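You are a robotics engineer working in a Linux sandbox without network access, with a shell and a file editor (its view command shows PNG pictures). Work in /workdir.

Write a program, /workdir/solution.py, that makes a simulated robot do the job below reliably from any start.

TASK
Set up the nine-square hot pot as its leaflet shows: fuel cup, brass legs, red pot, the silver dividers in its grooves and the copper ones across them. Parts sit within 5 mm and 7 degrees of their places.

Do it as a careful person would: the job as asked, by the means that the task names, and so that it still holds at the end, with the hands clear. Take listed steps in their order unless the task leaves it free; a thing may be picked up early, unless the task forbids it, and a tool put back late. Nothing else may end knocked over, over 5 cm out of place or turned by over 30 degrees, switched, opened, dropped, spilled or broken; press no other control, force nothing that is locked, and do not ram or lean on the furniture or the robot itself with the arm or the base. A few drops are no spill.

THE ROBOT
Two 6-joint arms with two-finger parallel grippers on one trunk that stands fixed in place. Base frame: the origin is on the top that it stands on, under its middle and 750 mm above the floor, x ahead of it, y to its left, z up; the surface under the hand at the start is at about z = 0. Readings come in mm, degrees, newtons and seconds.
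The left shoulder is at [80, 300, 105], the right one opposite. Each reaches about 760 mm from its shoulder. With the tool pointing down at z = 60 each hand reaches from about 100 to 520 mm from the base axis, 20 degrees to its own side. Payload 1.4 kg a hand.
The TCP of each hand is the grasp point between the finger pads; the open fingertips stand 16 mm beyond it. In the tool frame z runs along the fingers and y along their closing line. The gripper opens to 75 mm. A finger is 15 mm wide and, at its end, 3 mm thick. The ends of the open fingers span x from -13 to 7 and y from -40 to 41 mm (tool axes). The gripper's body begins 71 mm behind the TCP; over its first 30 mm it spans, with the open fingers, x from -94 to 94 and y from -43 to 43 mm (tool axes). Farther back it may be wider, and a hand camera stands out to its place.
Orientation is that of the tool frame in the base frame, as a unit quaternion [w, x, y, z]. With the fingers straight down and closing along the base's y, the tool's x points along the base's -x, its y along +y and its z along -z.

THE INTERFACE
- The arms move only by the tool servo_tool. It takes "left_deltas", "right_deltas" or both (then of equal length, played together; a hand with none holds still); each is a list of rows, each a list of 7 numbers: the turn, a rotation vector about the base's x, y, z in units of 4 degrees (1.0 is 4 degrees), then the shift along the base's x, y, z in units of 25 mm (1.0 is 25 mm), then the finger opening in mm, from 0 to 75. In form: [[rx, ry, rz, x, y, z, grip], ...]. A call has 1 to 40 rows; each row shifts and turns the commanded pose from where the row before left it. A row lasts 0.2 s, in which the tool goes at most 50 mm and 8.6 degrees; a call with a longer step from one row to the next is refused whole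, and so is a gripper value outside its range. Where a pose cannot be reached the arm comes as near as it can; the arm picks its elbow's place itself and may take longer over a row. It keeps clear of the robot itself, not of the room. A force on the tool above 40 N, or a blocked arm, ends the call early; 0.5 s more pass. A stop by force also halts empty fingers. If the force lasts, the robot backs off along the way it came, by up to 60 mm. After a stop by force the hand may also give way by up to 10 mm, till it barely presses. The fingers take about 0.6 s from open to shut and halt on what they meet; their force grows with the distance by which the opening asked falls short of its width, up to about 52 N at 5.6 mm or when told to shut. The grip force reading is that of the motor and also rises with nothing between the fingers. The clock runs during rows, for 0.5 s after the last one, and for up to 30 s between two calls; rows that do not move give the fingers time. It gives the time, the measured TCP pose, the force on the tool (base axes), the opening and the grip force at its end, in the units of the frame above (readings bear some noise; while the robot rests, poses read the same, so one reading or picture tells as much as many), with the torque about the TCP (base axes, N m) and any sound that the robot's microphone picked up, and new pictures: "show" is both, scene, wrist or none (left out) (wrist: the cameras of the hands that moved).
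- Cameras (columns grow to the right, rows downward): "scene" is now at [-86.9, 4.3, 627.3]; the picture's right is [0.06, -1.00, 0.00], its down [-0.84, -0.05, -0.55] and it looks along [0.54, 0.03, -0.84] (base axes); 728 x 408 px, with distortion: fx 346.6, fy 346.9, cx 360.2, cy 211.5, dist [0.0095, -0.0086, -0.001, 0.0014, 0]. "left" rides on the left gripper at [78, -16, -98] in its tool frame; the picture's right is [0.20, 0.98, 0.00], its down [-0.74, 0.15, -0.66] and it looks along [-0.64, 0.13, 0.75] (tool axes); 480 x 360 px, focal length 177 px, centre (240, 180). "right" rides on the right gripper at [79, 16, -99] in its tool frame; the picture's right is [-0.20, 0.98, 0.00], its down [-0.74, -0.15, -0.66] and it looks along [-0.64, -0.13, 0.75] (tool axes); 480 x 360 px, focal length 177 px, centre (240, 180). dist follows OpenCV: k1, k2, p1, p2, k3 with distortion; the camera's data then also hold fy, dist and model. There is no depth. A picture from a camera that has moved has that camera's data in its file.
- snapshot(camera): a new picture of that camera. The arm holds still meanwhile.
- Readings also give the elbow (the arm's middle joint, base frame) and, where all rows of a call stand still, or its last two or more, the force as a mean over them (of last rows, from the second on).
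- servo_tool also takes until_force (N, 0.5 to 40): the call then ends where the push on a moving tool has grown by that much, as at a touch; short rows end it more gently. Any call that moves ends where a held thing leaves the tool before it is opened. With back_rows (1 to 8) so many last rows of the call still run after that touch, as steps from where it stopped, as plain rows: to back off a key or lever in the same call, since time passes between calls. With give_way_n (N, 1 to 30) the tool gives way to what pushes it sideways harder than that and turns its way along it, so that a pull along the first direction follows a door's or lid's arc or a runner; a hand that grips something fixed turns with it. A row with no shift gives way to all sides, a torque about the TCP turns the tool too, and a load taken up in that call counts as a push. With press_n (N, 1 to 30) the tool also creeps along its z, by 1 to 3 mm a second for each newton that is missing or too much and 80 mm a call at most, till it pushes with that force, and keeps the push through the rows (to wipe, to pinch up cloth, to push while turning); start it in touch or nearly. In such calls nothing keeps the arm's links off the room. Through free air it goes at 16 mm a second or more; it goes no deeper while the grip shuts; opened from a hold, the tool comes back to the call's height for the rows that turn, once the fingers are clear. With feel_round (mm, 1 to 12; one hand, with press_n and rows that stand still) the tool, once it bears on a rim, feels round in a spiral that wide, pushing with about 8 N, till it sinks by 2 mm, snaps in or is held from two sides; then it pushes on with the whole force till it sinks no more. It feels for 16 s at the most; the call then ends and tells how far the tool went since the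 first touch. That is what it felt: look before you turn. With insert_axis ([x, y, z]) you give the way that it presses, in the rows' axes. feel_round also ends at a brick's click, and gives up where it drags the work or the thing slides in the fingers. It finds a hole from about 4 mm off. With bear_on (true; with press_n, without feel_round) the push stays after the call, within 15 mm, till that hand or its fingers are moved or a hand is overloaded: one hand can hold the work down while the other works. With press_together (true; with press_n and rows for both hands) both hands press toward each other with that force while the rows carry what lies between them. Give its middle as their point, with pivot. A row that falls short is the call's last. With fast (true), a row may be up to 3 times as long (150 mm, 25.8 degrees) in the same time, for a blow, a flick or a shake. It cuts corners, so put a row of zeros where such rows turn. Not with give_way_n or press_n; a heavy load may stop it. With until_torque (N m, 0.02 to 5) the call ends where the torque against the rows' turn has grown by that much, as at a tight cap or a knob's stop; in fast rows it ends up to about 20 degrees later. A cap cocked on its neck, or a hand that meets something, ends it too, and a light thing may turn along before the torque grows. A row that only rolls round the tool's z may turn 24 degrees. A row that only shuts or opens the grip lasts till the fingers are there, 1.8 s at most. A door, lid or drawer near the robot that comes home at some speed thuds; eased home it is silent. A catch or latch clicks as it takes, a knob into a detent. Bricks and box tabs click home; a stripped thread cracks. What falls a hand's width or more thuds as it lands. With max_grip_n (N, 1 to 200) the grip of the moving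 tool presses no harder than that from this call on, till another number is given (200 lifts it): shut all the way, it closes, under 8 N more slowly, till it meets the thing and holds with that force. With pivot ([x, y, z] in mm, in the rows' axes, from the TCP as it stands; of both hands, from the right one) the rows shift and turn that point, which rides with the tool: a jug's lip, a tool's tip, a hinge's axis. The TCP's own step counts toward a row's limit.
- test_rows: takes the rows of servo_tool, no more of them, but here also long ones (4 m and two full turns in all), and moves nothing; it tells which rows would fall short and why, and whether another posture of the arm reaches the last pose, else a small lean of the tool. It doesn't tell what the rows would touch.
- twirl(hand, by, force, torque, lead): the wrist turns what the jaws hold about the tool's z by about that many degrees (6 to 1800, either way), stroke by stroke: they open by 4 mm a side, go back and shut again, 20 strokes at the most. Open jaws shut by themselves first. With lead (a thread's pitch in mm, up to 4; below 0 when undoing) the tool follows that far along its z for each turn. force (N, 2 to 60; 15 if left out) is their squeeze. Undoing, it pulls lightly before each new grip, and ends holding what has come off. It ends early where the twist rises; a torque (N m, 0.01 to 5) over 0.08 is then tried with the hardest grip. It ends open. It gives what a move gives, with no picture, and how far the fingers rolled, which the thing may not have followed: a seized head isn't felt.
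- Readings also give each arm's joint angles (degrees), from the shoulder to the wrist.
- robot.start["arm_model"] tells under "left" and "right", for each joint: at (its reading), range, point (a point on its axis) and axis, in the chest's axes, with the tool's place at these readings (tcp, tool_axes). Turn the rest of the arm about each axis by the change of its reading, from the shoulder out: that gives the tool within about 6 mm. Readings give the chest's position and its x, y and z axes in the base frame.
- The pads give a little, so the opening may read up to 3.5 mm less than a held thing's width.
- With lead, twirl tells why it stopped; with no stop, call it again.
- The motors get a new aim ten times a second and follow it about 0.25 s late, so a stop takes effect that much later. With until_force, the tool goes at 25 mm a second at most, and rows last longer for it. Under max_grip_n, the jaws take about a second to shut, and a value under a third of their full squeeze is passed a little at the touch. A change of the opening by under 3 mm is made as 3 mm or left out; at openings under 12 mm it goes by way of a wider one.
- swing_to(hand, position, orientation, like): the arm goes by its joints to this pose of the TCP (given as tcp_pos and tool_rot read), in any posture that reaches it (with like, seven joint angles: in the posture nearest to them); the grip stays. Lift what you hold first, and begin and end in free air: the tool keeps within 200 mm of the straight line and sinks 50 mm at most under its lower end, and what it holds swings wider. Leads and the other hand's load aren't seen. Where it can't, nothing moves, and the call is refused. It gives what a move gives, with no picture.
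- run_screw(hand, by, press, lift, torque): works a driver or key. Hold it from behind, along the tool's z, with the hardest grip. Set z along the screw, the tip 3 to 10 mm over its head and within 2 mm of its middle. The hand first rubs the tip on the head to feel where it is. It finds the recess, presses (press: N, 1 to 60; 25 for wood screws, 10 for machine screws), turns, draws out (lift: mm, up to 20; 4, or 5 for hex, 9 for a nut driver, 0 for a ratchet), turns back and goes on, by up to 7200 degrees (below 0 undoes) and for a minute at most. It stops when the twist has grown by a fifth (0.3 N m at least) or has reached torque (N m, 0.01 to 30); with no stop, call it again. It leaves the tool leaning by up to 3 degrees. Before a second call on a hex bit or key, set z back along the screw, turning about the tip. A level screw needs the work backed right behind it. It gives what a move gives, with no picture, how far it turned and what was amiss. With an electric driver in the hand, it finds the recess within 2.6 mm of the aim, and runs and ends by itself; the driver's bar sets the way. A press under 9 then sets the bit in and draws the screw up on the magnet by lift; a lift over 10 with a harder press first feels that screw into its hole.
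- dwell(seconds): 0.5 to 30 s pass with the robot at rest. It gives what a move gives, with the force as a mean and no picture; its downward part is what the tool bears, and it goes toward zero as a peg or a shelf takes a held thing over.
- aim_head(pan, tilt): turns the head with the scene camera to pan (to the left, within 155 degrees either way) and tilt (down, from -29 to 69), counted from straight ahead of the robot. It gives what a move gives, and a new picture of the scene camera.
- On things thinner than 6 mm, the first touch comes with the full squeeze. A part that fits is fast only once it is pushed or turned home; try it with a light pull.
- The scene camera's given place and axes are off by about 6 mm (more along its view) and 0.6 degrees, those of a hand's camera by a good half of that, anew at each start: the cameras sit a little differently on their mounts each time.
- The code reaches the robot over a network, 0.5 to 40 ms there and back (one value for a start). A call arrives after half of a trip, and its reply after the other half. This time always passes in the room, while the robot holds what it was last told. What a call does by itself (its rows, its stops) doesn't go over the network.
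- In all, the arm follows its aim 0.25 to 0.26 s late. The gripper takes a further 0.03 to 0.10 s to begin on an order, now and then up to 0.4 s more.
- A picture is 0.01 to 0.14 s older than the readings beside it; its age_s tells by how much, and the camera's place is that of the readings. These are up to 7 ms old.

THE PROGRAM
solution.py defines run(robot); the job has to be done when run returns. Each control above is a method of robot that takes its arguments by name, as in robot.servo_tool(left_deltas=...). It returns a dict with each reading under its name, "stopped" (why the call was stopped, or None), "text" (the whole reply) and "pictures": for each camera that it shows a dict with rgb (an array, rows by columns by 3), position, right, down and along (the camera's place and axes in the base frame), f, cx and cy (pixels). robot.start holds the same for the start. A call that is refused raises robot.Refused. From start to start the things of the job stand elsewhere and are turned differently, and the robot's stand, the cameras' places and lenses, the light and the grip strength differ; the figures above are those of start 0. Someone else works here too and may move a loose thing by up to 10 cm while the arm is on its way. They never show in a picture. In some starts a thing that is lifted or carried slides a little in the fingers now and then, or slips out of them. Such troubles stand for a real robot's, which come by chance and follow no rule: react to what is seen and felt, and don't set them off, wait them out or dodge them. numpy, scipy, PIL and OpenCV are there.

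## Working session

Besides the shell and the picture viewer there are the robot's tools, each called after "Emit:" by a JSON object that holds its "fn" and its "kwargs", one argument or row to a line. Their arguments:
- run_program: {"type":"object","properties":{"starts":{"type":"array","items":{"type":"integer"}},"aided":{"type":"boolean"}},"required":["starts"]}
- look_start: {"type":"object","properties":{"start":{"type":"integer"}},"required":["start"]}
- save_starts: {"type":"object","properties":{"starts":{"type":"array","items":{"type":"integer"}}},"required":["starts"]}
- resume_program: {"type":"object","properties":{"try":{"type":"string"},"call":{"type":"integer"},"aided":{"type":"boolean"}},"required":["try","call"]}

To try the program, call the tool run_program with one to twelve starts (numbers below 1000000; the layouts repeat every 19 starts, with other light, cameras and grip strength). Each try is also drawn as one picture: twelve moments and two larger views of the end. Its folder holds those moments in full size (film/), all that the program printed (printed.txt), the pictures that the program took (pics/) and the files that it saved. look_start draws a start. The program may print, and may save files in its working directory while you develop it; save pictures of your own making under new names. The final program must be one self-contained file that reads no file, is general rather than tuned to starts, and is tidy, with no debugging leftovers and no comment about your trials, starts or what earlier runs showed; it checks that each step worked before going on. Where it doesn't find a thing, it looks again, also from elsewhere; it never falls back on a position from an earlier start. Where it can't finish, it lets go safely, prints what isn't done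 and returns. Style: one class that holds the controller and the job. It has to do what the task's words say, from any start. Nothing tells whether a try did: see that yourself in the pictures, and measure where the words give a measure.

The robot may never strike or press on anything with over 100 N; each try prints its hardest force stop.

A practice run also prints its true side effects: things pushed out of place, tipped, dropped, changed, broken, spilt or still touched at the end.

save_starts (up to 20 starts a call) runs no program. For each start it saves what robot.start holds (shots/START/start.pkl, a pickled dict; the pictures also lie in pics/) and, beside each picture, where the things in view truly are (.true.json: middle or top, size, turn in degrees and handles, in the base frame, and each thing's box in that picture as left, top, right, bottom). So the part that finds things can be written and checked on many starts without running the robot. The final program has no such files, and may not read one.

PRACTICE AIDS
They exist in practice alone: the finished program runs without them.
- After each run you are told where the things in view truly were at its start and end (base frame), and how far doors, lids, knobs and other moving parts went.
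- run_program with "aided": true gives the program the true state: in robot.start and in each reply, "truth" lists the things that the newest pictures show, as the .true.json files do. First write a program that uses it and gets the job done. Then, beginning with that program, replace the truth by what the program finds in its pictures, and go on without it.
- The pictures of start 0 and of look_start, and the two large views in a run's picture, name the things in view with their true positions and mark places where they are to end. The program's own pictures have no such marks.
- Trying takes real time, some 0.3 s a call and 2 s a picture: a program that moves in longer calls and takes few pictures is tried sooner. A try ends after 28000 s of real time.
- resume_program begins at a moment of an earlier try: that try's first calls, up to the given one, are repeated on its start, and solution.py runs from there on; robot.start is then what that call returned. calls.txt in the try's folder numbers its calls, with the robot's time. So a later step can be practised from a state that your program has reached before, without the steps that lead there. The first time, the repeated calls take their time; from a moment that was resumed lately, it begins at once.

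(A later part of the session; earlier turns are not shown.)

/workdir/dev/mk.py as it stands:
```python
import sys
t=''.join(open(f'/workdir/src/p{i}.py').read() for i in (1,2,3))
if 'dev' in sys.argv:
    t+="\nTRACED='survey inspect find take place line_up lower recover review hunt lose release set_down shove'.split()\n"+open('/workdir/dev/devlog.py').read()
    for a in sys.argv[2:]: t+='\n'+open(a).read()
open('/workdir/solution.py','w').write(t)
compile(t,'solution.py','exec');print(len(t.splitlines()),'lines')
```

```bash
cd /workdir; sed -n 1,470p src/p3.py
```

```text
    def clearance(self, hand, path, opening, other_arm=(), load=None, skip=(), leeway=0):
        """The gap between an arm with its load (kind, pose in the hand) and all else, along a path.

        With leeway, the arm counts as that much slimmer, though less so at the thin fingertips.
        """
        carried = hand_balls(hand, opening)
        if load:
            points = apply(load[1], SHAPES[load[0]].edges[::2].mean(1))
            carried = np.r_[carried, np.c_[points, np.zeros(len(points))]]
        balls = np.array([self.arm_balls(hand, q, carried) for q in path])
        centres, radii, count = balls[..., :3], balls[..., 3], len(carried)
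        x, y, z = centres.transpose(2, 0, 1)
        back, left, right = self.bounds
        gap = np.minimum.reduce([z, (back - x) * 0.9 + z * 0.43,
                                 np.maximum(z - CLUTTER, np.minimum(left - y, y - right))])
        others = np.array([*MAST, *other_arm])
        apart = cdist(centres.reshape(-1, 3), others[:, :3]) - others[:, 3] - 6
        gap = np.minimum(gap, apart.min(1).reshape(gap.shape))
        own = np.linalg.norm(centres[:, :count, None] - centres[:, None, count:count + 4], axis=3)
        gap[:, :count] = np.minimum(gap[:, :count], own.min(2) - radii[0, count])
        for name in self.things():
            if name not in skip and hand not in self.ancestors(name):
                model, points = SHAPES[kind_of(name)], apply(invert(self.where(name)), centres)
                near = np.linalg.norm(points - model.centre, axis=2) - radii < model.radius + 25
                depth = np.tensordot(points[near], model.planes[..., :3], (1, 2)) + model.planes[..., 3]
                gap[near] = np.minimum(gap[near], depth.max(2).min(1))
        return np.delete(gap - radii + np.minimum(leeway, 2 + radii / 2), count, 1).min(1)

    def load_of(self, hand):
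        name = self.held[hand]
        return name and (kind_of(name), self.local(name))

    def nearest(self, hand, T):
        """Joint readings that put the tool at or near T, leaning it if the joint limits demand it."""
        for _ in range(20):
            q = self.motors(hand, T)
            q += max(0, LOW[2] + 2.5 - q[2]) * np.array([0, -0.49, 1, -0.51, 0, 0])
            allowed = np.clip(q, LOW + 2.5, HIGH - 2.5)
            if np.abs(q - allowed).max() < 0.1:
                break
            T = np.c_[self.tool_at(hand, allowed)[:, :3], T[:, 3]]
        return allowed

    def straight(self, hand, A, B):
        twist = difference(A, B)
        count = math.ceil(max(size(twist)[0] / 10, size(twist)[1] / 3, 1))
        return [self.nearest(hand, displaced(A, twist * t)) for t in np.linspace(0, 1, count + 1)]

    def swing(self, hand, a, b):
        """A path between joint readings that keeps to an even height and keeps the load upright."""
        A, B = self.tool_at(hand, a), self.tool_at(hand, b)
        up = self.local(self.held[hand])[:3, 2] if self.held[hand] else None
        count = math.ceil(max(size(difference(A, B))[0] / 14, np.abs(b - a).max() / 4, 1))
        path = []
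        for t in np.linspace(0, 1, count + 1):
            T, blend = self.tool_at(hand, a + t * (b - a)), A + t * (B - A)
            T[2, 3] = blend[2, 3]
            if up is not None:
                T = displaced(T, [0, 0, 0, *np.cross(T[:3, :3] @ up, blend[:3, :3] @ up)])
            path.append(self.nearest(hand, T))
        return path

    def route(self, hand, T, opening):
        """A path to T that passes well over all things: up, across and down."""
        start, best = self.tool_at(hand, joints(hand, self.goal[hand])), (-np.inf, None)
        for height, inward in itertools.product(range(0, 301, 30), (0, 70, -30)):
            if 0 < height < min(start[2, 3], T[2, 3]):
                continue
            ups = []
            for end in (start, T):
                toward = np.r_[[60, 300 * SIDE[hand]] - end[:2, 3], 0]
                high = raised(end, max(0, height - end[2, 3]))
                aside = pose(*toward * inward / np.linalg.norm(toward)) @ high
                ups.append(self.straight(hand, end, high) + self.straight(hand, high, aside) if inward > 0
                           else self.straight(hand, end, aside))
            path = ups[0] + self.swing(hand, ups[0][-1], ups[1][-1]) + ups[1][::-1]
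            gap = self.clearance(hand, path, opening, self.balls_now(OTHER[hand]), self.load_of(hand))
            places = np.array([forward(hand, q)[:3, 3] for q in path])
            near_ends = [gap[i] - 2 + 0.15 * np.linalg.norm(places - places[i], axis=1) for i in (0, -1)]
            slack = (gap - np.minimum(22, np.minimum(*near_ends))).min() - 25 * cramped(path)
            if slack >= 0:
                return path
            if slack > best[0] and gap.min() > min(-2 * min(self.fumbles, 3), gap[0] - 3, gap[-1] - 3):
                best = slack, path
        if best[1] is None:
            raise RuntimeError(f'the {hand} arm has no clear way')
        return best[1]

    def strain(self, hand, T, rise, leeway=0):
        """The cost, as to the joint limits, of bringing the tool to T and straight up from there.

        With leeway, the limits may make the tool lean a little.
        """
        spare = room(self.motors(hand, T))
        if spare > 3:
            spare = min(spare, room(self.motors(hand, raised(T, rise))))
        cost = tightness(spare, 3, 14)
        if leeway and -15 < spare <= 3:
            low, high = (max(size(difference(end, self.tool_at(hand, self.nearest(hand, end)))))
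                         for end in (T, raised(T, rise)))
            cost = 13 + tightness(0.8 * leeway - max(2 * low, high), 0, 5)
        tried = sum(side == hand and np.less(size(difference(T, tool)), 22).all() for side, tool in self.failures)
        return cost + 8 * tried

    def crowding(self, hand, T, opening, leeway, skip=()):
        """The cost, as to the things around, of bringing the open hand down and to T along its fingers."""
        path = [self.nearest(hand, backed(T, distance)) for distance in (0, 15, 40, STAND_OFF)]
        if path[-1][2] < LOW[2] + 8:
            return np.inf
        path += [self.nearest(hand, raised(backed(T, distance), 45)) for distance in (0, STAND_OFF)]
        return tightness(self.clearance(hand, path, opening, skip=skip, leeway=leeway).min(), 2, 10)

    def open_seats(self, kind):
        taken = [seat for name, seat in self.seated.items() if kind_of(name) == kind]
        return [seat for seat in range(len(KINDS[kind].seats)) if seat not in taken]

    def plan_seating(self, hand, kind, seat, grasp, leeway):
        """The best way for a hand to fill a seat with a part in that grasp, or None."""
        if grasp.seating == np.inf:
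            return None
        spec, options = KINDS[kind], []
        for turn in spec.turns:
            place = spec.seats[seat] @ pose(yaw=turn)
            T = self.where(spec.base) @ place @ grasp.pose
            options.append(Record(hand=hand, name=self.held[hand], spec=spec, seat=seat, place=place, tool=T,
                                  cost=grasp.seating + self.turn_costs.get((kind, turn), 0)
                                  + self.strain(hand, T, spec.hover, leeway)))
        skip = self.held.values() if self.holder() else self.loose
        return cheapest(options, lambda plan: self.crowding(hand, plan.tool, grasp.opening, leeway, skip))

    def weigh_turns(self):
        """The copper dividers leave the least choice of grasps, so the pot is turned to suit them."""
        hand = 'left' if self.where('rack')[1, 3] > self.where('plate')[1, 3] else 'right'
        pot, copper = KINDS['pot'], KINDS['copper']
        central = [grasp for grasp in copper.grasps if abs(grasp.pose[0, 3]) < 5 and grasp.seating < 6]
        for turn in pot.turns:
            base = self.where('plate') @ pot.seats[0] @ pose(yaw=turn)
            self.turn_costs['pot', turn] = sum(
                min(20, *(grasp.seating + self.strain(hand, base @ seat @ grasp.pose, copper.hover)
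                          for grasp in central)) for seat in copper.seats)

    def ways_to_fill(self, kind, seat):
        """What it costs each hand to fill a seat from each grasp, with as little leeway as will do."""
        for leeway in range(2 * np.clip(self.fumbles - 1, 0, 3), 7, 2):
            plans = {hand: [self.plan_seating(hand, kind, seat, grasp, leeway) for grasp in KINDS[kind].grasps]
                     for hand in SIDE}
            costs = {hand: np.array([plan.cost if plan else np.inf for plan in plans[hand]]) for hand in SIDE}
            least = min(map(np.min, costs.values()))
            if least < np.inf:
                break
        return Record(seat=seat, leeway=leeway, costs=costs, least=least)

    def with_hand_over(self, kind, costs):
        """The same costs, if the part may change hands once more on its way."""
        grasps, result = KINDS[kind].grasps, dict(costs)
        for hand in SIDE:
            onward = costs[OTHER[hand]] + [grasp.cost for grasp in grasps]
            useful = np.flatnonzero(onward < np.inf)
            useful = self.random.permutation(useful)[:160]
            if len(useful):
                gaps = gaps_between(hand, grasps, [grasps[i] for i in useful])
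                passed = HAND_OVER_COST + (tightness(gaps, 5, 22) + onward[useful]).min(1)
                result[hand] = np.minimum(costs[hand], passed)
        return result

    def present_grasp(self, hand):
        return changed(self.grasp[hand], pose=invert(self.local(self.held[hand])))

    def plan_as_held(self, hand, kind, ways):
        """How to seat the held part, or None; a grasp that was fit for it gets more leeway once it has slid."""
        grasp = self.present_grasp(hand)
        was_fit = self.plan_seating(hand, kind, ways.seat, changed(grasp, pose=grasp.first), ways.leeway + 1)
        return self.plan_seating(hand, kind, ways.seat, grasp, ways.leeway + (5 if was_fit else 1))

    def plan_pick(self, names, costs, tight):
        """The best hand, part and grasp for picking up one of some like parts, or None.

        In a tight spot, the fingers open only just enough, and they may lean or brush what is near.
        """
        spec = KINDS[kind_of(names[0])]
        grasps = [changed(grasp, opening=grasp.width + 7) if tight else grasp for grasp in spec.grasps]
        options = [Record(hand=hand, name=name, grasp=grasp, tool=self.where(name) @ grasp.pose,
                          cost=grasp.cost + cost)
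                   for name in names for hand in SIDE for grasp, cost in zip(grasps, costs[hand]) if cost < np.inf]
        leeway, weight, flattest, rise = (7, 3, 0.2, spec.sunk + 3) if tight else (0, 1, -0.2, spec.sunk + 25)

        def effort(plan):
            cost = self.strain(plan.hand, plan.tool, rise, leeway) if plan.tool[2, 2] < flattest else np.inf
            if cost < np.inf:
                cost += weight * self.crowding(plan.hand, plan.tool, plan.grasp.opening, leeway)
            return cost if cost < np.inf and not self.snags(plan, leeway) else np.inf

        return cheapest(options, effort)

    def snags(self, plan, leeway):
        """Whether the fingers would close on anything besides the part."""
        path = [self.nearest(plan.hand, plan.tool)]
        return any(self.clearance(plan.hand, path, opening, skip=[plan.name], leeway=leeway)[0] < 1.5
                   for opening in np.arange(plan.grasp.width, plan.grasp.opening, 7))

    def plan_hand_over(self, giver, costs):
        """The best grasp and meeting place for the other hand to take the held part, or None."""
        taker, name = OTHER[giver], self.held[giver]
        grasps = KINDS[kind_of(name)].grasps
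        gaps = gaps_between(giver, [self.present_grasp(giver)], grasps)[0]
        options = [Record(hand=taker, name=name, grasp=grasp, tool=None, cost=grasp.cost + cost)
                   for grasp, cost in zip(grasps, costs[taker] + tightness(gaps, 2, 22))]

        def effort(plan):
            plan.meeting = self.plan_meeting(name, {giver: self.present_grasp(giver), taker: plan.grasp})
            return plan.meeting.cost if plan.meeting else np.inf

        return cheapest(sorted(options, key=lambda plan: plan.cost)[:12], effort)

    def plan_meeting(self, name, grasps):
        """A pose for a part at which both hands reach it in their grasps and the head sees its side, or None."""
        left, right = grasps['left'].pose, grasps['right'].pose
        across = backed(left, 100)[:3, 3] - backed(right, 100)[:3, 3]
        ahead = np.cross(across, -left[:3, 2] - right[:3, 2]) + 1e-6
        axes = [axis / np.linalg.norm(axis) for axis in (ahead, across, np.cross(ahead, across))]
        back = invert(from_axes((left + right)[:3, 3] / 2, axes))
        eye, options = self.where('scene camera')[:3, 3], []
        for values in self.random.uniform((180, -170, 110, -35, -100, -30), (420, 170, 300, 35, 40, 30), (500, 6)):
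            place = pose(*values) @ back
            if kind_of(name) == 'pot':
                place = pose(*place[:3, 3], yaw=math.degrees(math.atan2(place[1, 0], place[0, 0])))
            spare = min(room(joints(hand, backed(place @ grasps[hand].pose, distance)))
                        for hand in SIDE for distance in (0, STAND_OFF))
            ray = place[:3, 3] - eye
            edge_on = (1 - abs(ray @ place[:3, 1]) / np.linalg.norm(ray)) * (name not in LOOKS)
            options.append(Record(place=place, cost=tightness(spare, 7, 22) + (1 - place[2, 2]) / 2 + 4 * edge_on))

        def effort(meeting):
            q = {hand: self.motors(hand, meeting.place @ grasps[hand].pose) for hand in SIDE}
            arms = [self.arm_balls(hand, q[hand], hand_balls(hand, grasps[hand].opening)) for hand in SIDE]
            around = min(self.clearance(hand, [q[hand]], 50, load=(kind_of(name), invert(grasps[hand].pose)),
                                        skip=[name])[0] for hand in SIDE)
            upper, whole = [arm[GRIPPER_BALLS:] for arm in arms], arms[::-1]
            apart = min((cdist(a[:, :3], b[:, :3]) - a[:, 3:] - b[:, 3]).min() for a, b in zip(upper, whole))
            return tightness(around, 15, 35) + tightness(apart, 8, 25)

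        return cheapest(options, effort)

    def plan_taking(self, kind, ways):
        """The next grasp on the way to filling a seat: a pick, or a hand-over if a part is held."""
        giver = self.holder()
        waiting = [name for name in self.things() if kind_of(name) == kind and name not in self.seated]
        fallen = [name for name in waiting if name in self.loose]
        for names, tight in [(fallen, False)] * bool(fallen) + [(waiting, False), (waiting, True)]:
            costs, enough = ways.costs, ways.least + HAND_OVER_COST + 2
            for _ in range(4):
                plan = self.plan_hand_over(giver, costs) if giver else self.plan_pick(names, costs, tight)
                if plan and (giver or plan.cost < enough):
                    return plan
                costs, enough = self.with_hand_over(kind, costs), np.inf
        raise RuntimeError(f'no hand can bring the {kind} to its place')

    def plan_shove(self, name):
        """The best way for a fingertip to drag or push a fallen part into the open, or None."""
        T, (spots, normals) = self.where(name), KINDS[kind_of(name)].wrapping
        points, normals = apply(T, spots), normals @ T[:3, :3].T
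        heights = cv2.dilate(self.relief(skip=name), np.ones((3, 3)))
        nearby, options = cv2.blur(heights, (25, 25)), []
        for way in circle(SHOVE, 0, 16)[1:]:
            blocked = sum(np.maximum(sample(ground, cells(points + share * way)) - points[:, 2], 0).mean()
                          for ground, share in ((heights, 0.3), (heights, 0.6), (heights, 1), (nearby, 1)))
            for spot in points[(normals[:, 2] > 0.8) | (normals @ way < -0.7 * SHOVE)]:
                cost = 5 * blocked + (np.linalg.norm((spot - points.mean(0))[:2]) - spot[2]) / 8
                options += [Record(hand=hand, way=way, cost=cost + tilt / 15,
                                   tool=backed(pose(*spot - way / 4, yaw, -tilt) @ DOWN, FINGERTIP))
                            for hand in SIDE for yaw in range(-135, 136, 45) for tilt in (0, 35)]
        return cheapest(options, lambda plan: sum(
            self.strain(plan.hand, tool, 30) + self.crowding(plan.hand, tool, 0, 4, [name])
            for tool in (plan.tool, pose(*plan.way) @ plan.tool)))

    def holder(self):
        return next((hand for hand in SIDE if self.held[hand]), None)

    # ---- moving

    def play(self, hand, poses, rest=2, **options):
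        """Sends the tool through poses, given as they are read, and lets it come to rest."""
        twists = []
        for twist in map(difference, [self.goal[hand]] + poses, poses):
            count = 1 + int(max(np.divide(size(twist), LONGEST_ROW)))
            twists += [twist / count] * count
        twists += [np.zeros(6)] * rest
        rows = [[*np.r_[np.degrees(t[3:]) / 4, t[:3] / 25].tolist(), float(self.opening[hand])] for t in twists]
        before = self.read_pose(hand)
        for first in range(0, len(rows), 40):
            self.reading = self.robot.servo_tool(**{f'{hand}_deltas': rows[first:first + 40]}, **options)
            stop = self.reading['stopped'] or 'out of reach' in self.reading['text'] and 'out of reach'
            if stop:
                break
        self.forget_play(hand, *size(difference(before, self.read_pose(hand))))
        self.goal[hand] = poses[-1] if poses else self.goal[hand]
        self.command[hand] = functools.reduce(displaced, twists, self.command[hand])
        short, askew = size(difference(self.read_pose(hand), self.goal[hand]))
        if stop or short > 25 or askew > 8:
            self.goal[hand] = self.command[hand] = self.read_pose(hand)
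            raise RuntimeError(f'the {hand} arm stopped short: {stop or "held back"}')
        if any(map(self.emptied, SIDE)):
            raise RuntimeError('a part has slipped out')

    def emptied(self, hand):
        return self.held[hand] is not None and self.read_width(hand) < 0.5 * self.grasp[hand].width

    def forget_play(self, hand, distance, angle):
        """The further an arm has moved, the less is known of the play in its joints."""
        kept, slot = math.exp(-distance / 120 - angle / 40) * 0.9, self.frames[hand].slot
        self.state[slot] *= kept
        self.covariance[slot] *= kept
        self.covariance[:, slot] *= kept
        self.loosen(hand, ARM_PLAY * math.sqrt(1 - kept ** 2))
        self.loosen(f'{hand} joints', np.full(6, math.radians(0.04) * math.sqrt(distance / 300)))

    def follow(self, hand, path, pace):
        """Runs along joint readings, easing in and out, at the most pace mm in a row."""
        poses = [self.goal[hand]] + [forward(hand, q) for q in path]
        path = np.array([joints(hand, poses[0])] + path)
        steps = [size(difference(a, b)) for a, b in zip(poses, poses[1:])]
        effort = np.cumsum([0] + [max(mm / pace, angle / min(8, pace / 4), 1e-6) for mm, angle in steps])
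        t = np.linspace(0, 1, math.ceil(1.5 * effort[-1]) + 1)[1:]
        timed = np.transpose([np.interp(effort[-1] * t * t * (3 - 2 * t), effort, q) for q in path.T])
        self.play(hand, [forward(hand, q) for q in timed])

    def move(self, hand, T, pace=15):
        self.follow(hand, self.straight(hand, self.tool_at(hand, joints(hand, self.goal[hand])), T), pace)

    def travel(self, hand, T):
        if not self.laden(hand):
            self.goal[hand] = self.command[hand]
        path = self.route(hand, T, self.read_width(hand) if self.held[hand] else self.opening[hand])
        self.follow(hand, path, 28 if self.held[hand] else 44)

    def sidestep(self, hand):
        """Moves a hand that is close beside something to a spot nearby from where it can rise freely."""
        def gaps(A, B):
            return self.clearance(hand, self.straight(hand, A, B), self.read_width(hand), load=self.load_of(hand))

        here = self.where(hand)
        if gaps(here, raised(here, 110)).min() < 4:
            for T in (pose(*way) @ here for radius in (12, 24, 36) for way in circle(radius, 0, 12)[1:]):
                aside = gaps(here, T)
                if aside.min() > aside[0] - 0.5 and gaps(T, raised(T, 110)).min() > 9:
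                    self.move(hand, T, 5)
                    return

    def laden(self, hand):
        return self.held[hand] is not None and KINDS[kind_of(self.held[hand])].heavy

    def trim(self, hand, tolerance=0.6):
        """Makes up for the distance by which the soft arm has come to rest off its goal."""
        goal = self.goal[hand]
        for _ in range(3):
            error = difference(self.read_pose(hand), goal)
            near = np.linalg.norm(error[:3] * [1, 1, 0.5]) < tolerance and size(error)[1] < 0.7 * tolerance
            if near or size(difference(self.read_pose(hand), self.command[hand]))[1] > 2.8 + 3 * self.laden(hand):
                return
            self.goal[hand] = displaced(goal, -0.8 * error)
            self.play(hand, [goal])

    def unload(self, hand):
        """Lets the seat take a part's weight, so that the arm doesn't spring when the fingers open."""
        T = self.where(hand)
        self.attach(f'{hand} sag', f'{hand} joints', pose(), np.zeros(6))
        self.goal[hand] = self.command[hand]
        self.move(hand, T, 4)

    def grip(self, hand, opening, **options):
        self.opening[hand] = opening
        self.play(hand, [], rest=5, **options)

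    def park(self, *hands):
        for hand in hands:
            T = raised(self.tool_at(hand, PARKED), 100 if self.held[hand] else 0)
            if np.abs(self.read_joints(hand) - self.nearest(hand, T)).max() > 8:
                self.travel(hand, T)

    # ---- finding things

    def gaze(self, hand, point, roll=0, lean=0, tilt=28):
        """Points a hand's camera, or the free hand's, at a place from a safe height, and takes a picture."""
        hand = OTHER[hand] if self.held[hand] else hand
        azimuth = math.degrees(math.atan2(point[1] - 300 * SIDE[hand], point[0] - 60))
        self.park(OTHER[hand])
        for share, distance in itertools.product((1, 0.7, 0.4, 0), (150, 185, 220)):
            T = (pose(*point, yaw=azimuth, pitch=(28 - tilt) * share - 28, roll=lean * share)
                 @ pose(z=distance, yaw=roll * share) @ DOWN)
            q = self.nearest(hand, T)
            if size(difference(T, self.tool_at(hand, q)))[1] < 12 and self.clearance(hand, [q], 75)[0] > 30:
                break
        self.travel(hand, T)
        return self.snapshot(hand)

    def views_of_table(self):
        """Pictures from more and more places: the head's first, then the hands'."""
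        self.park(*SIDE)
        yield self.snapshot('scene')
        for pan in (20, -20, 0):
            yield self.aim_head(pan, HEAD_TILT)
        for hand, x, y in itertools.product(SIDE, (250, 420), (50, 280)):
            if not self.held[hand]:
                yield self.gaze(hand, (x, y * SIDE[hand], 70))

    def find(self, names):
        views = self.views_of_table()
        while names:
            view = next(views, None)
            if view is None:
                raise RuntimeError(f'the {names[0]} is nowhere to be seen')
            names = [name for name in names if not self.adopt(view, self.search(view, name))]

    def check_mount(self, hand):
        """Finds how a hand's camera sits on its mount from where it sees the fingers."""
        good = 0
        for opening in (75, 36, 55, 20, 66, 45):
            self.grip(hand, opening)
            before = self.memory()
            result = self.fit(self.snapshot(hand), hand, 4, gripper_shape(hand, self.read_width(hand)).edges)
            if result.share < 0.75 or result.surprise > 4:
                self.recall(before)
            good += result.share >= 0.75 and result.surprise <= 4
            if good == 2:
                return

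    def survey(self):
        """Finds the things, and learns each arm's errors by looking at them from several sides."""
        for hand in SIDE:
            T = self.where(hand)
            self.move(hand, raised(T, max(0, 185 - T[2, 3])), 25)
        for hand in SIDE:
            self.park(hand)
            self.check_mount(hand)
        self.aim_head(0, HEAD_TILT)
        self.find(list(LOOKS))
        self.fence()
        for hand, own in (('right', 'rack'), ('left', 'pot')):
            for name, roll, lean in (('plate', 0, 0), ('plate', 70, 12), ('plate', -70, -12), (own, 0, 0)):
                view = self.gaze(hand, self.where(name)[:3, 3] + [0, 0, 25 if name == 'plate' else 55], roll, lean)
                if self.see(view, name):
                    for other in LOOKS:
                        if other != name:
                            self.see(view, other)
        self.weigh_turns()
        self.surveyed = True

    def fence(self, old=(0, 0, 0)):
        """Beyond the job's things the table isn't known to be free: behind, to the left and right."""
        points = np.concatenate([apply(self.where(name), SHAPES[kind_of(name)].edges[:, 0])
                                 for name in self.things() if name not in self.held.values()])
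        bounds = points[:, 0].max() + 12, points[:, 1].max() + 45, points[:, 1].min() - 45
        self.bounds = max(bounds[0], old[0]), max(bounds[1], old[1]), min(bounds[2], old[2])

    def locate(self, view, name):
        """Measures a thing anew, as far as it is in sight; tells if it is about where it was.

        A turned pot or a shifted rack still fits in part, so such fits have to beat those of other guesses.
        """
        if not self.in_sight(view, name):
            return True
        T, trials = self.where(name), [self.trial(view, name)]
        doubtful = not self.convincing(view, trials[0], CLEAR_FIT)
        if doubtful or name == 'pot':
            trials.append(self.trial(view, name, NUDGED, cost=MOVE_COST))
            trials += [self.trial(view, name, NUDGED, start=self.local(name) @ pose(yaw=yaw), cost=MOVE_COST)
                       for yaw in (14, -14) if name in ('plate', 'pot')]
        if doubtful and name == 'rack':
            trials.append(self.search(view, name))
        return self.adopt(view, *trials) and max(size(difference(T, self.where(name)))) < 25
```

```bash
cd /workdir; sed -n 470,996p src/p3.py
```

```text
        return self.adopt(view, *trials) and max(size(difference(T, self.where(name)))) < 25

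    def lose(self, name):
        """Notes that a part is no longer where it was."""
        self.lost[name] = self.where(name)
        self.seated.pop(name, None)
        self.loose.discard(name)
        self.attach(name, None, NOWHERE, STANDING)

    def seat_under(self, name, ray=np.zeros(3)):
        """The seat that a part is found to sit in, with the exact place there; or None.

        Along its own length, and along the ray on which it was seen, its place is known less well.
        """
        spec = KINDS[kind_of(name)]
        middle = pose(*spec.shape.centre)
        found = self.where(name) @ middle
        for (seat, place), turn in itertools.product(enumerate(spec.seats), spec.turns):
            place = place @ pose(yaw=turn)
            error = difference(self.where(spec.base) @ place @ middle, found)
            for axis in (ray, found[:3, 0]):
                error[:3] -= 0.5 * axis * (axis @ error[:3])
            if size(error)[0] < 4.5 and np.degrees(np.abs(error[3:])).max() < 5.5:
                return seat, place
        return None

    def sits(self, view, name):
        """Measures a seated part with an open mind; tells if it is in its seat, as far as it shows."""
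        if not self.in_sight(view, name):
            return True
        before, centre = self.memory(), SHAPES[kind_of(name)].centre
        ray = apply(self.where(name), centre) - self.where(f'{view.camera} camera')[:3, 3]
        seat = (self.see(view, name, UNSEATED, pose(*centre), reach=4)
                and self.seat_under(name, ray / np.linalg.norm(ray)))
        self.recall(before)
        return bool(seat)

    def inspect(self):
        """Looks at what has been built, for parts that have left their seats and aren't locked in by others."""
        built, self.inspected = set(map(kind_of, self.seated)), True
        base = 'pot' if 'pot' in built else 'plate'
        free = {'cup', 'leg'} if base == 'plate' else {'pot', 'copper' if 'copper' in built else 'silver'}
        top = self.where(base)[:3, 3] + [0, 0, 60]
        view = self.gaze('left' if top[1] > 0 else 'right', top, 20)
        if self.locate(view, base):
            for name in list(self.seated):
                if kind_of(name) in free and not self.sits(view, name):
                    self.lose(name)
        elif base == 'pot':
            self.lose(base)

    def review(self):
        """With the arms out of the way, checks where the things are, and finds those that have moved."""
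        self.park(*SIDE)
        view = self.snapshot('scene')
        moved = [name for name in LOOKS if self.frames[name].parent is None and name not in self.lost
                 and not self.locate(view, name)]
        if 'pot' in self.seated and 'plate' not in moved and self.in_sight(view, 'pot'):
            moved += ['pot'] * (not self.convincing(view, self.trial(view, 'pot', NUDGED)))
        for name in KINDS.keys() & moved:
            self.lose(name)
        if moved or self.lost:
            for name in list(self.lost):
                if not self.stands_free(view, name):
                    self.hunt(name)
                del self.lost[name]
            self.find([name for name in moved if name not in KINDS])
            self.fence(self.bounds)
            self.weigh_turns()
            self.park(*SIDE)
            view = self.snapshot('scene')
        if not self.backdrop or not (self.loose or self.fumbles):
            self.backdrop = Record(image=view.image, places={name: self.where(name) for name in self.things()})

    # ---- finding a part that has fallen

    def stands_free(self, view, name):
        """Whether a lost cup or pot is found upright on the bare table."""
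        heights, before = self.relief(), self.memory()
        match = name in LOOKS and self.fumbles < 2 and self.adopt(view, self.search(view, name))
        if match and self.convincing(view, match, CLEAR_FIT):
            if not sample(heights, cells(apply(self.where(name), KINDS[name].wrapping[0]))).any():
                return True
        self.recall(before)
        return False

    def clue(self, view, name):
        """What a picture tells of a lost part: how its edges and its pixels speak for or against it."""
        kind, camera = kind_of(name), self.where(f'{view.camera} camera')
        back, lines = invert(camera), edge_maps(view, thin=True)
        telling = np.zeros_like(lines[0])
        if kind in TINTS:
            telling += np.maximum(0.4 * metal_map(view.rgb, kind), -0.1) - 0.6 * view.colours['blue']

        def blank(image, points):
            if apply(back, points)[:, 2].min() > 20:
                cv2.fillConvexPoly(image, cv2.convexHull(project(view, apply(back, points)).round().astype('i4')), 0)

        known, free, still = np.zeros_like(lines), np.ones_like(telling), 0
        for other in self.things():
            T = self.where(other)
            if kind_of(other) == kind:
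                blank(telling, apply(T, SHAPES[kind].edges[:, 0]))
            ends = project(view, apply(back @ T, self.visible(view, other, self.things())[0]))
            for (a, b), direction in zip(ends.round().astype(int).tolist(), directions(ends)):
                for near in (direction - 1, direction, direction - 7):
                    cv2.line(known[near], a, b, 1, 2)
        for hand in SIDE:
            if hand == view.camera:
                for finger in gripper_shape(hand, self.read_width(hand)).solids[1:]:
                    blank(free, apply(self.where(hand), finger))
            else:
                for ball in self.balls_now(hand):
                    blank(free, ball[:3] + circle(1.2 * ball[3] + 8, 0, 12) @ back[:3, :3])
        if view.camera == 'scene' and self.backdrop:
            change = np.linalg.norm(cv2.GaussianBlur(view.image - self.backdrop.image, (0, 0), 0.8), axis=2)
            change = np.clip(change / (2.5 * view.floor) - 1, -1, 1)
            for other, old in self.backdrop.places.items():
                if max(size(difference(old, self.where(other)))) > 8:
                    for T in (old, self.where(other)):
                        blank(change, apply(T, SHAPES[kind_of(other)].edges[:, 0]))
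            telling += change
            still = np.clip(-cv2.dilate(change, np.ones((5, 5))), 0, 1)
        lines *= (1 - 0.7 * known) * (1 - still)
        usual, edges = blurred(lines, 10), {}
        for blur in (1, 2, 4):
            unusual = np.minimum(2.5 * blur * (blurred(lines, blur) - usual), 0.8)
            edges[blur] = (unusual - 0.15 / blur - 0.3 * still) * free
        return Record(view=view, camera=camera, edges=edges, telling=telling * free,
                      skyline=skyline(self.relief(), camera[:3, 3]))

    def relief(self, skip=None):
        """A map of the height of the known things over the table."""
        heights = np.zeros((700, 400), 'f4')
        solids = [apply(self.where(name), points) for name in self.things() if name not in (skip, *self.held.values())
                  for points in SHAPES[kind_of(name)].solids]
        for points in sorted(solids, key=lambda points: points[:, 2].max()):
            outline = cv2.convexHull(cells(points).round().astype('i4'))
            cv2.fillConvexPoly(heights, outline, max(0, points[:, 2].max()))
        return heights

    def likely_places(self, name, heights, clues, count):
        """Random places for a lost part: most near where it was, the others where the pictures point."""
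        back, left, right = self.bounds
        places = lattice(np.arange(60, back + 40, 6), np.arange(right - 60, left + 60, 6))
        places[:, 2] = sample(heights, cells(places)) + 5
        pointing = sum(sample(cv2.blur(clue.telling, (9, 9)), project(clue.view, apply(invert(clue.camera), places)))
                       for clue in clues)
        chance = np.maximum(pointing, 0.01) ** 4
        places = self.random.choice(places, count, p=chance / chance.sum(dtype=float))
        scatter = self.random.choice([15, 50, 130], count)
        places[scatter > 15] = apply(self.lost[name], SHAPES[kind_of(name)].centre)
        return places + self.random.normal(size=(count, 3)) * scatter[:, None]

    def resting_poses(self, name, heights, clues, count=10000):
        """Random poses in which a lost part lies on the table or on other things."""
        spec, random = KINDS[kind_of(name)], self.random
        centre = spec.shape.centre
        poses = np.array([pose(roll=roll) for roll in (0, 90, 90, 180, 270, 270)])[random.integers(6, size=count)]
        poses = jostled(poses, centre, 0, random.uniform(-np.pi, np.pi, (count, 1)) * [0, 0, 1])
        tilts = random.normal(size=(count, 3)) * random.choice([0, 0, 0.15, 0.3, 0.6], (count, 1)) * [1, 1, 0]
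        poses = jostled(poses, centre, self.likely_places(name, heights, clues, count) - centre, tilts)
        points = apply_each(poses, spec.wrapping[0])
        depths = np.sort(sample(heights, cells(points)) - points[..., 2])
        rise = depths[np.arange(count), random.choice([-1, -15], count)]
        poses[:, 2, 3] += np.maximum(rise, -points[..., 2].min(1))
        return poses

    def snug_poses(self, name):
        """The poses in which a lost part would be where it was, in a seat, or in a slot of the rack."""
        spec = KINDS[kind_of(name)]
        poses = [self.lost[name]] + ([self.backdrop.places[name]] if self.backdrop else [])
        poses += [self.where(spec.base) @ seat @ pose(yaw=turn) for seat in spec.seats for turn in spec.turns]
        return np.array(poses + [self.where('rack') @ pose(x, y, 8) for x in range(-60, 61, 10)
                                 for y in sorted({y for _, y in RACKED.values()})])

    def best_guess(self, name, clues, refuted):
        """The pose at which a lost part rests on something and best explains the pictures."""
        spec, heights, random = KINDS[kind_of(name)], self.relief(), self.random
        model, low, high = spec.shape, cv2.erode(heights, np.ones((5, 5))), cv2.dilate(heights, np.ones((7, 7)))
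        twins = [apply(self.where(other), model.centre) for other in self.things()
                 if kind_of(other) == kind_of(name)]

        def merit(poses, blur):
            points = apply_each(poses, thinned(model.edges, 50)[:, 0])
            centres = apply_each(poses, model.centre[None])[:, 0]
            sunk = (sample(low, cells(points)) - points[..., 2]).max(1)
            afloat = np.maximum(points[..., 2] - sample(high, cells(points)) - 1.5, 0)
            inward = np.maximum((centres[:, None] - points) @ circle(1, 0, 8).T - 2, 0)
            unsteady = (inward + 2 * afloat[..., None]).min(1).max(1)
            far = np.linalg.norm((centres - self.lost[name][:3, 3])[:, :2], axis=1)
            beyond = np.maximum(centres[:, [0, 1, 1]] * [1, 1, -1] - np.multiply(self.bounds, [1, 1, -1]), 0).sum(1)
            score = resemblance(clues, kind_of(name), poses, blur)
            score -= 0.004 * np.clip(far - 70, 0, 220) + 0.008 * beyond
            score -= 0.1 * (cdist(centres, np.reshape(refuted, (-1, 3))) < 40).sum(1)
            score -= (cdist(centres, twins) < 8).any(1)
            return score - 0.02 * (np.clip(sunk - 1, 0, 20) + np.minimum(unsteady, 30)) / blur ** 0.5

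        def merits(poses, blur):
            return np.concatenate([merit(chunk, blur) for chunk in np.array_split(poses, len(poses) // 500 + 1)])

        poses = np.concatenate([self.resting_poses(name, ground, clues) for ground in [low] * 6 + [heights] * 2])
        snug = self.snug_poses(name)
        for keep, blur, step in ((600, 4, 9), (400, 4, 6), (300, 2, 5), (200, 2, 4), (120, 2, 3), (80, 2, 2),
                                 (60, 1, 2), (40, 1, 1.5), (25, 1, 1), (15, 1, 0.7), (8, 1, 0.5)):
            poses = np.r_[poses, snug]
            poses = poses[np.argsort(-merits(poses, blur))[:keep]]
            for _ in range(3):
                tries = np.repeat(poses, 24, 0)
                for axis in range(3):
                    tries[axis + 1::24] = jostled(poses, model.centre, 0, np.pi * poses[:, :3, axis])
                steps = step * random.normal(size=(2, len(tries), 3)) * (random.random((2, len(tries), 3)) < 0.55)
                steps[:, ::24] = 0
                tries = jostled(tries, model.centre, steps[0], steps[1] * 1.5 / model.radius)
                poses = tries[merits(tries, blur).reshape(-1, 24).argmax(1) + 24 * np.arange(len(poses))]
        T = poses[merits(poses, 1).argmax()]
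        # The pot looks the same after half a turn, but the dividers in it would change places.
        return T @ pose(yaw=180) if name == 'pot' and T[:3, 0] @ self.lost[name][:3, 0] < 0 else T

    def hunt(self, name):
        """Looks for a lost part from more and more sides, until two pictures agree on where it is."""
        centre, refuted, sightings = SHAPES[kind_of(name)].centre, [], []
        self.park(*SIDE)
        clues = [self.clue(self.snapshot('scene'), name)]
        T = self.best_guess(name, clues, refuted)
        for *aim, turn in ((0, 0, -15, 0), (75, 25, 10, 0), (-75, -25, 10, 0), (0, 0, 28, 1), (40, -25, -5, 0),
                           (-40, 25, -5, 0), (60, 15, 15, 1), (-60, -15, 15, 1)):
            point = np.clip(apply(T, centre), (150, -560, 30), (540, 560, 200))
            hand = 'left' if (point[1] > 0) != (turn and abs(point[1]) < 120) else 'right'
            view = self.gaze(hand, point, *aim)
            for other in LOOKS:
                self.see(view, other, reach=5)
            before = self.memory()
            for other in self.things():
                if self.frames[other].parent == 'rack':
                    self.see(view, other, JOLTED, reach=5)
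            clues.append(self.clue(view, name))
            self.recall(before)
            T = self.best_guess(name, clues, refuted)
            self.attach(name, None, T, np.zeros(6))
            match = self.see(view, name, UNSETTLED / 2, pose(*centre), reach=2)
            place, clear = apply(self.where(name), centre), match and self.convincing(view, match, CLEAR_FIT)
            if match:
                sightings.append((place, clear))
                agreeing = [clear for other, clear in sightings if np.linalg.norm(other - place) < 8]
                if len(agreeing) > 1 and len(clues) > (3 if any(agreeing) else 6):
                    break
            if not clear:
                refuted.append(place)
            self.attach(name, None, NOWHERE, STANDING)
        else:
            self.attach(name, None, self.lost[name], STANDING)
            if name == 'pot' or not self.seat_under(name):
                self.attach(name, None, NOWHERE, STANDING)
                self.backdrop = None
                raise RuntimeError(f'the {name} is nowhere to be seen')
            print(f'The {name} was felt to go in, but does not show in the pictures.')
        found = self.seat_under(name)
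        if found and found[0] in self.open_seats(kind_of(name)):
            self.note_seated(name, *found)
        else:
            self.loose.add(name)
            self.inspected = False

    # ---- the steps of the job

    def see_held(self, view, hand):
        """Measures how the part lies in the hand: as before, slid down, shifted or turned. Tells if it shows.

        All pictures show it alike and share their errors, so they are not added up.
        """
        name, grasp = self.held[hand], self.grasp[hand]
        if not self.in_sight(view, name):
            return False

        def trial(G, scale, cost):
            return self.trial(view, name, grasp.slide * [scale, 1, scale, 1, scale, 1], G, 8 * scale + 4,
                              invert(G), cost)

        up = self.where(hand)[2, :3] * [1, 0, 1]
        trials = [trial(grasp.pose, 1, 0), trial(grasp.pose, 4, 4)]
        trials += [trial(grasp.first @ pose(*drop * up), 1, 1.8) for drop in range(0, 25, 6)]
        if not any(self.convincing(view, match, CLEAR_FIT) for match in trials):
            turned = [trial(grasp.pose @ pose(pitch=turn), 4, MOVE_COST) for turn in (-60, -40, -20, 20, 40, 60)]
            trials += [match for match in turned if match.cost < min(0, trials[0].cost)]
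        best = self.adopt(view, *trials)
        if not best and view.camera == 'scene':
            return False
        if not best:
            raise RuntimeError(f'the {name} is not seen in the hand')
        if best is not trials[0]:
            self.grasp[hand] = self.present_grasp(hand)
        if size(difference(grasp.pose, self.grasp[hand].pose))[1] > 12:
            raise RuntimeError(f'the {name} has turned in the fingers')
        return True

    def take(self, plan):
        """Takes a part, from where it stands or lies or from the other hand."""
        hand, name, grasp, spec = plan.hand, plan.name, plan.grasp, KINDS[kind_of(plan.name)]
        giver, racked = self.holder(), self.frames[name].parent == 'rack'
        self.park(hand if giver else OTHER[hand])
        if giver:
            self.travel(giver, plan.meeting.place @ invert(self.local(name)))
            if not self.see_held(self.snapshot(giver), giver):
                self.see_held(self.snapshot('scene'), giver)
        self.opening[hand] = grasp.opening
        self.travel(hand, backed(self.where(name) @ grasp.pose, STAND_OFF))
        for distance in (40, 0):
            view = self.snapshot(hand)
            if racked and not self.locate(view, 'rack'):
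                raise RuntimeError('the rack is not where it was')
            if not self.locate(view, name):
                if not giver:
                    self.lose(name)
                raise RuntimeError(f'the {name} is not where it was')
            self.move(hand, backed(self.where(name) @ grasp.pose, distance))
            self.trim(hand, 0.8)
        if grasp.press:
            self.move(hand, backed(self.where(name) @ grasp.pose, -grasp.press), 3)
        self.grip(hand, 0, max_grip_n=spec.squeeze)
        if not 0.95 * grasp.width - 2 < self.read_width(hand) < grasp.width + 1.2:
            self.grip(hand, grasp.opening)
            self.move(hand, backed(self.where(hand), STAND_OFF))
            if not giver:
                self.lose(name)
            raise RuntimeError(f'the {name} is not between the fingers')
        self.loose.discard(name)
        G = backed(grasp.pose, 1 - grasp.press if grasp.press else 0)
        self.held[hand], self.grasp[hand], self.fumbles = name, changed(grasp, pose=G, first=G), 0
        self.attach(name, hand, invert(G), np.zeros(6))
        self.loosen(name, grasp.slide, G)
        self.loosen(f'{hand} sag', LOAD_SAG * spec.heavy)
        if giver:
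            self.release(giver)
            self.park(giver)
        else:
            self.move(hand, raised(self.where(hand), spec.sunk + 20), 8)
            self.trim(hand, 3)
            self.sidestep(hand)
        if racked:
            self.loosen('rack', spread(1, 1, 0, 0, 0, 0.4))
        self.see_held(self.snapshot(hand), hand)

    def shove(self, name):
        """Drags a fallen part that can't be grasped as it lies, and lets it be looked for anew."""
        self.fumbles = 0
        plan = self.plan = self.plan_shove(name)
        if not plan:
            raise RuntimeError(f'no hand can reach the {name}')
        hand, spot = plan.hand, invert(self.where(name)) @ plan.tool
        self.park(OTHER[hand])
        self.opening[hand] = 0
        self.travel(hand, raised(plan.tool, STAND_OFF))
        self.locate(self.snapshot(hand), name)
        T = self.where(name) @ spot
        self.move(hand, raised(T, 12))
        self.trim(hand, 0.8)
        self.lose(name)
        self.move(hand, raised(T, -6), 3)
        self.move(hand, pose(*plan.way) @ raised(T, -6), 3)
        self.move(hand, pose(*plan.way) @ raised(T, STAND_OFF))
        self.plan = None

    def release(self, hand):
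        self.held[hand] = None
        self.grip(hand, self.grasp[hand].opening)
        self.move(hand, backed(self.where(hand), STAND_OFF))

    def tool_for(self, plan, height):
        """The tool's pose at which the held part stands at a height over its seat."""
        return raised(self.where(plan.spec.base) @ plan.place, height) @ invert(self.local(plan.name))

    def line_up(self, plan):
        hand, spec = plan.hand, plan.spec
        for count in range(4):
            view = self.snapshot(hand)
            self.see_held(view, hand)
            if not self.locate(view, spec.base):
                raise RuntimeError(f'the {spec.base} is not where it was')
            off, askew = size(difference(self.where(hand), self.tool_for(plan, spec.hover)) * [1, 1, .3, 1, 1, 1])
            if count and off < 1.2 and askew < 0.8:
                return
            self.move(hand, self.tool_for(plan, spec.hover))
            self.trim(hand)

    def lower(self, plan):
        """Lowers the held part into its seat, a little at a time; tells at what height it was stopped."""
        hand, spec = plan.hand, plan.spec
        self.move(hand, self.tool_for(plan, spec.entry + 4), 6)
        self.trim(hand)
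        free = self.read_push(hand)
        for height in np.linspace(spec.entry - 4, -4, math.ceil(spec.entry / 8) + 1):
            self.move(hand, self.tool_for(plan, height), 3)
            left = self.where(hand)[2, 3] - self.tool_for(plan, 0)[2, 3]
            if left - height > 2.5 and self.read_push(hand) - free > 6:
                return max(left, 0)
        return 0

    def place(self, plan):
        hand, name, spec = plan.hand, plan.name, plan.spec
        self.travel(hand, self.tool_for(plan, spec.hover + 12))
        exact = plan.place
        for count, (x, y) in enumerate(((0, 0), (0, 0), (2.5, 1), (-2.5, -1), (-1, 2), (1, -2))):
            plan.place = exact @ pose(x, y)
            self.line_up(plan)
            left = self.lower(plan)
            if left < min(5 + 1.5 * count, 0.6 * spec.entry):
                break
            self.move(hand, self.tool_for(plan, spec.hover), 8)
        else:
            raise RuntimeError(f'the {name} does not go in')
        if spec.heavy:
            self.unload(hand)
        else:
            self.move(hand, self.tool_for(plan, left / 2), 3)
        self.note_seated(name, plan.seat, exact)
        self.release(hand)
        view = self.snapshot(hand)
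        self.locate(view, spec.base)
        if self.sits(view, name):
            self.see(view, name)
        else:
            self.inspect()

    def note_seated(self, name, seat, place):
        spec = KINDS[kind_of(name)]
        self.seated[name] = seat
        self.attach(name, spec.base, place, spec.play)

    def fill(self, kind):
        """Brings one part of a kind to the hardest open seat, which the others would only make harder."""
        ways = max((self.ways_to_fill(kind, seat) for seat in self.open_seats(kind)),
                   key=lambda ways: (ways.least < np.inf, ways.leeway, ways.least))
        while ways.seat in self.open_seats(kind) and not self.lost:
            hand = self.holder()
            seating = hand and self.plan_as_held(hand, kind, ways)
            self.plan = seating or self.plan_taking(kind, ways)
            (self.place if seating else self.take)(self.plan)
            self.plan = None

    def recover(self):
        """After trouble: waits till all is at rest, notes what has been lost, and gets the hands clear."""
        self.reading = self.robot.dwell(seconds=3)
        for hand in filter(self.emptied, SIDE):
            self.lose(self.held[hand])
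            self.held[hand] = self.plan = None
            self.attach(f'{hand} sag', f'{hand} joints', pose(), np.zeros(6))
            self.goal[hand] = self.command[hand]
            self.grip(hand, self.grasp[hand].opening)
        if self.plan and self.plan.tool is not None:
            self.failures.append((self.plan.hand, self.plan.tool))
        for name in [] if self.lost else list(self.loose):
            self.lose(name)
        self.plan = None
        for hand in SIDE:
            q, width = self.read_joints(hand), self.read_width(hand)
            if self.clearance(hand, [q], width, self.balls_now(OTHER[hand]), self.load_of(hand))[0] < 8:
                T = self.where(hand)
                self.move(hand, raised(T, 40) if self.held[hand] else backed(T, 40), 8)
        self.fumbles += 1
        if self.holder() and self.fumbles >= MOST_FUMBLES:
            self.set_down(self.holder())

    def set_down(self, hand):
        """Lets go of the held part on a free spot of the table, where it may topple."""
        name = self.held[hand]
        points = apply(self.where(name), SHAPES[kind_of(name)].edges[:, 0])
        lowered = pose(*-points.mean(0)[:2], -points[:, 2].min()) @ self.where(hand)
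        spots = [Record(tool=pose(*spot) @ lowered) for spot in lattice(range(160, 521, 30), range(-420, 421, 30))]
        for spot in spots:
            spot.cost = self.strain(hand, spot.tool, 30)
        spot = cheapest(spots, lambda spot: tightness(self.clearance(
            hand, [self.motors(hand, raised(spot.tool, 9))], 30, load=self.load_of(hand))[0], 5, 9))
        if not spot:
            raise RuntimeError(f'there is no room to set the {name} down')
        self.park(OTHER[hand])
        self.travel(hand, raised(spot.tool, 30))
        self.move(hand, spot.tool, 4)
        self.lose(name)
        self.release(hand)
        self.fumbles = 0

    def advance(self):
        """Does the next step of the job; tells if there is none left."""
        if not self.surveyed:
            self.survey()
        self.review()
        kinds, hand = [kind for kind in KINDS if self.open_seats(kind)], self.holder()
        if self.seated and not self.inspected and (self.fumbles or self.loose or not kinds):
            self.inspect()
        elif kinds:
            self.inspected = False
            if hand and kind_of(self.held[hand]) != kinds[0]:
                self.set_down(hand)
            elif self.loose and not hand and self.fumbles >= MOST_FUMBLES:
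                self.shove(max(self.loose, key=lambda name: self.where(name)[2, 3]))
            else:
                self.fill(kinds[0])
        else:
            return True

    def attempt(self, step):
        """Runs a step; gives its result, or None if it ran into trouble."""
        try:
            return step() or False
        except (RuntimeError, np.linalg.LinAlgError, self.robot.Refused) as trouble:
            print(f'Trouble: {trouble}.')
            return None

    def run(self):
        troubles = 0
        while troubles < MOST_TROUBLES:
            done = self.attempt(self.advance)
            if done:
                print('The hot pot is set up.')
                return
            if done is None:
                troubles += 1
                self.attempt(self.recover)
        if self.holder():
            self.attempt(lambda: self.set_down(self.holder()))
        self.attempt(lambda: self.park(*SIDE))
        print('Not in place:', ', '.join(name for name in ('cup', 'pot', *RACKED) if name not in self.seated))


def run(robot):
    HotPot(robot).run()
```

```bash
cd /workdir; python dev/mk.py; awk 'length>120' solution.py | wc -l; grep -nE "open\(|pickle|truth|import os|import sys|time\.|print\(|TODO|debug" solution.py; python -m pyflakes solution.py 2>&1 | head; python - <<'E'
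import ast,re,collections
t=open('/workdir/solution.py').read()
tree=ast.parse(t)
names=[n.name for n in ast.walk(tree) if isinstance(n,(ast.FunctionDef,ast.ClassDef))]
for n in tree.body:
    if isinstance(n,ast.Assign):
        for x in ast.walk(n.targets[0]):
            if isinstance(x,ast.Name): names.append(x.id)
for n in names:
    if len(re.findall(r'\b'+n+r'\b',t))<2: print('unused',n)
E
grep -n "#" solution.py
```

```text
2016 lines
0
1746:            print(f'The {name} was felt to go in, but does not show in the pictures.')
1996:            print(f'Trouble: {trouble}.')
2004:                print('The hot pot is set up.')
2012:        print('Not in place:', ', '.join(name for name in ('cup', 'pot', *RACKED) if name not in self.seated))
python3.13: No module named pyflakes
unused __init__
21:# ---------------------------------------------------------------------------------- rigid motion
108:# ------------------------------------------------------------------------------------- the robot
184:# ---------------------------------------------------------------------------------------- shapes
345:# ---------------------------------------------------------------------------------- the hot pot
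424:# For the things on the table: a circle of edge (radius, height), a disc of colour (colour, radius,
425:# height), and the turn after which the thing looks the same again.
431:# The mean and the spread of the tints of the metals, and of what they may lie on.
476:# -------------------------------------------------------------------------------------- pictures
663:# --------------------------------------------------------------------------------------- the job
718:    # ---- frames and their uncertainty
800:    # ---- seeing
1008:    # ---- planning
1299:    # ---- moving
1400:    # ---- finding things
1564:    # ---- finding a part that has fallen
1706:        # The pot looks the same after half a turn, but the dividers in it would change places.
1754:    # ---- the steps of the job
```

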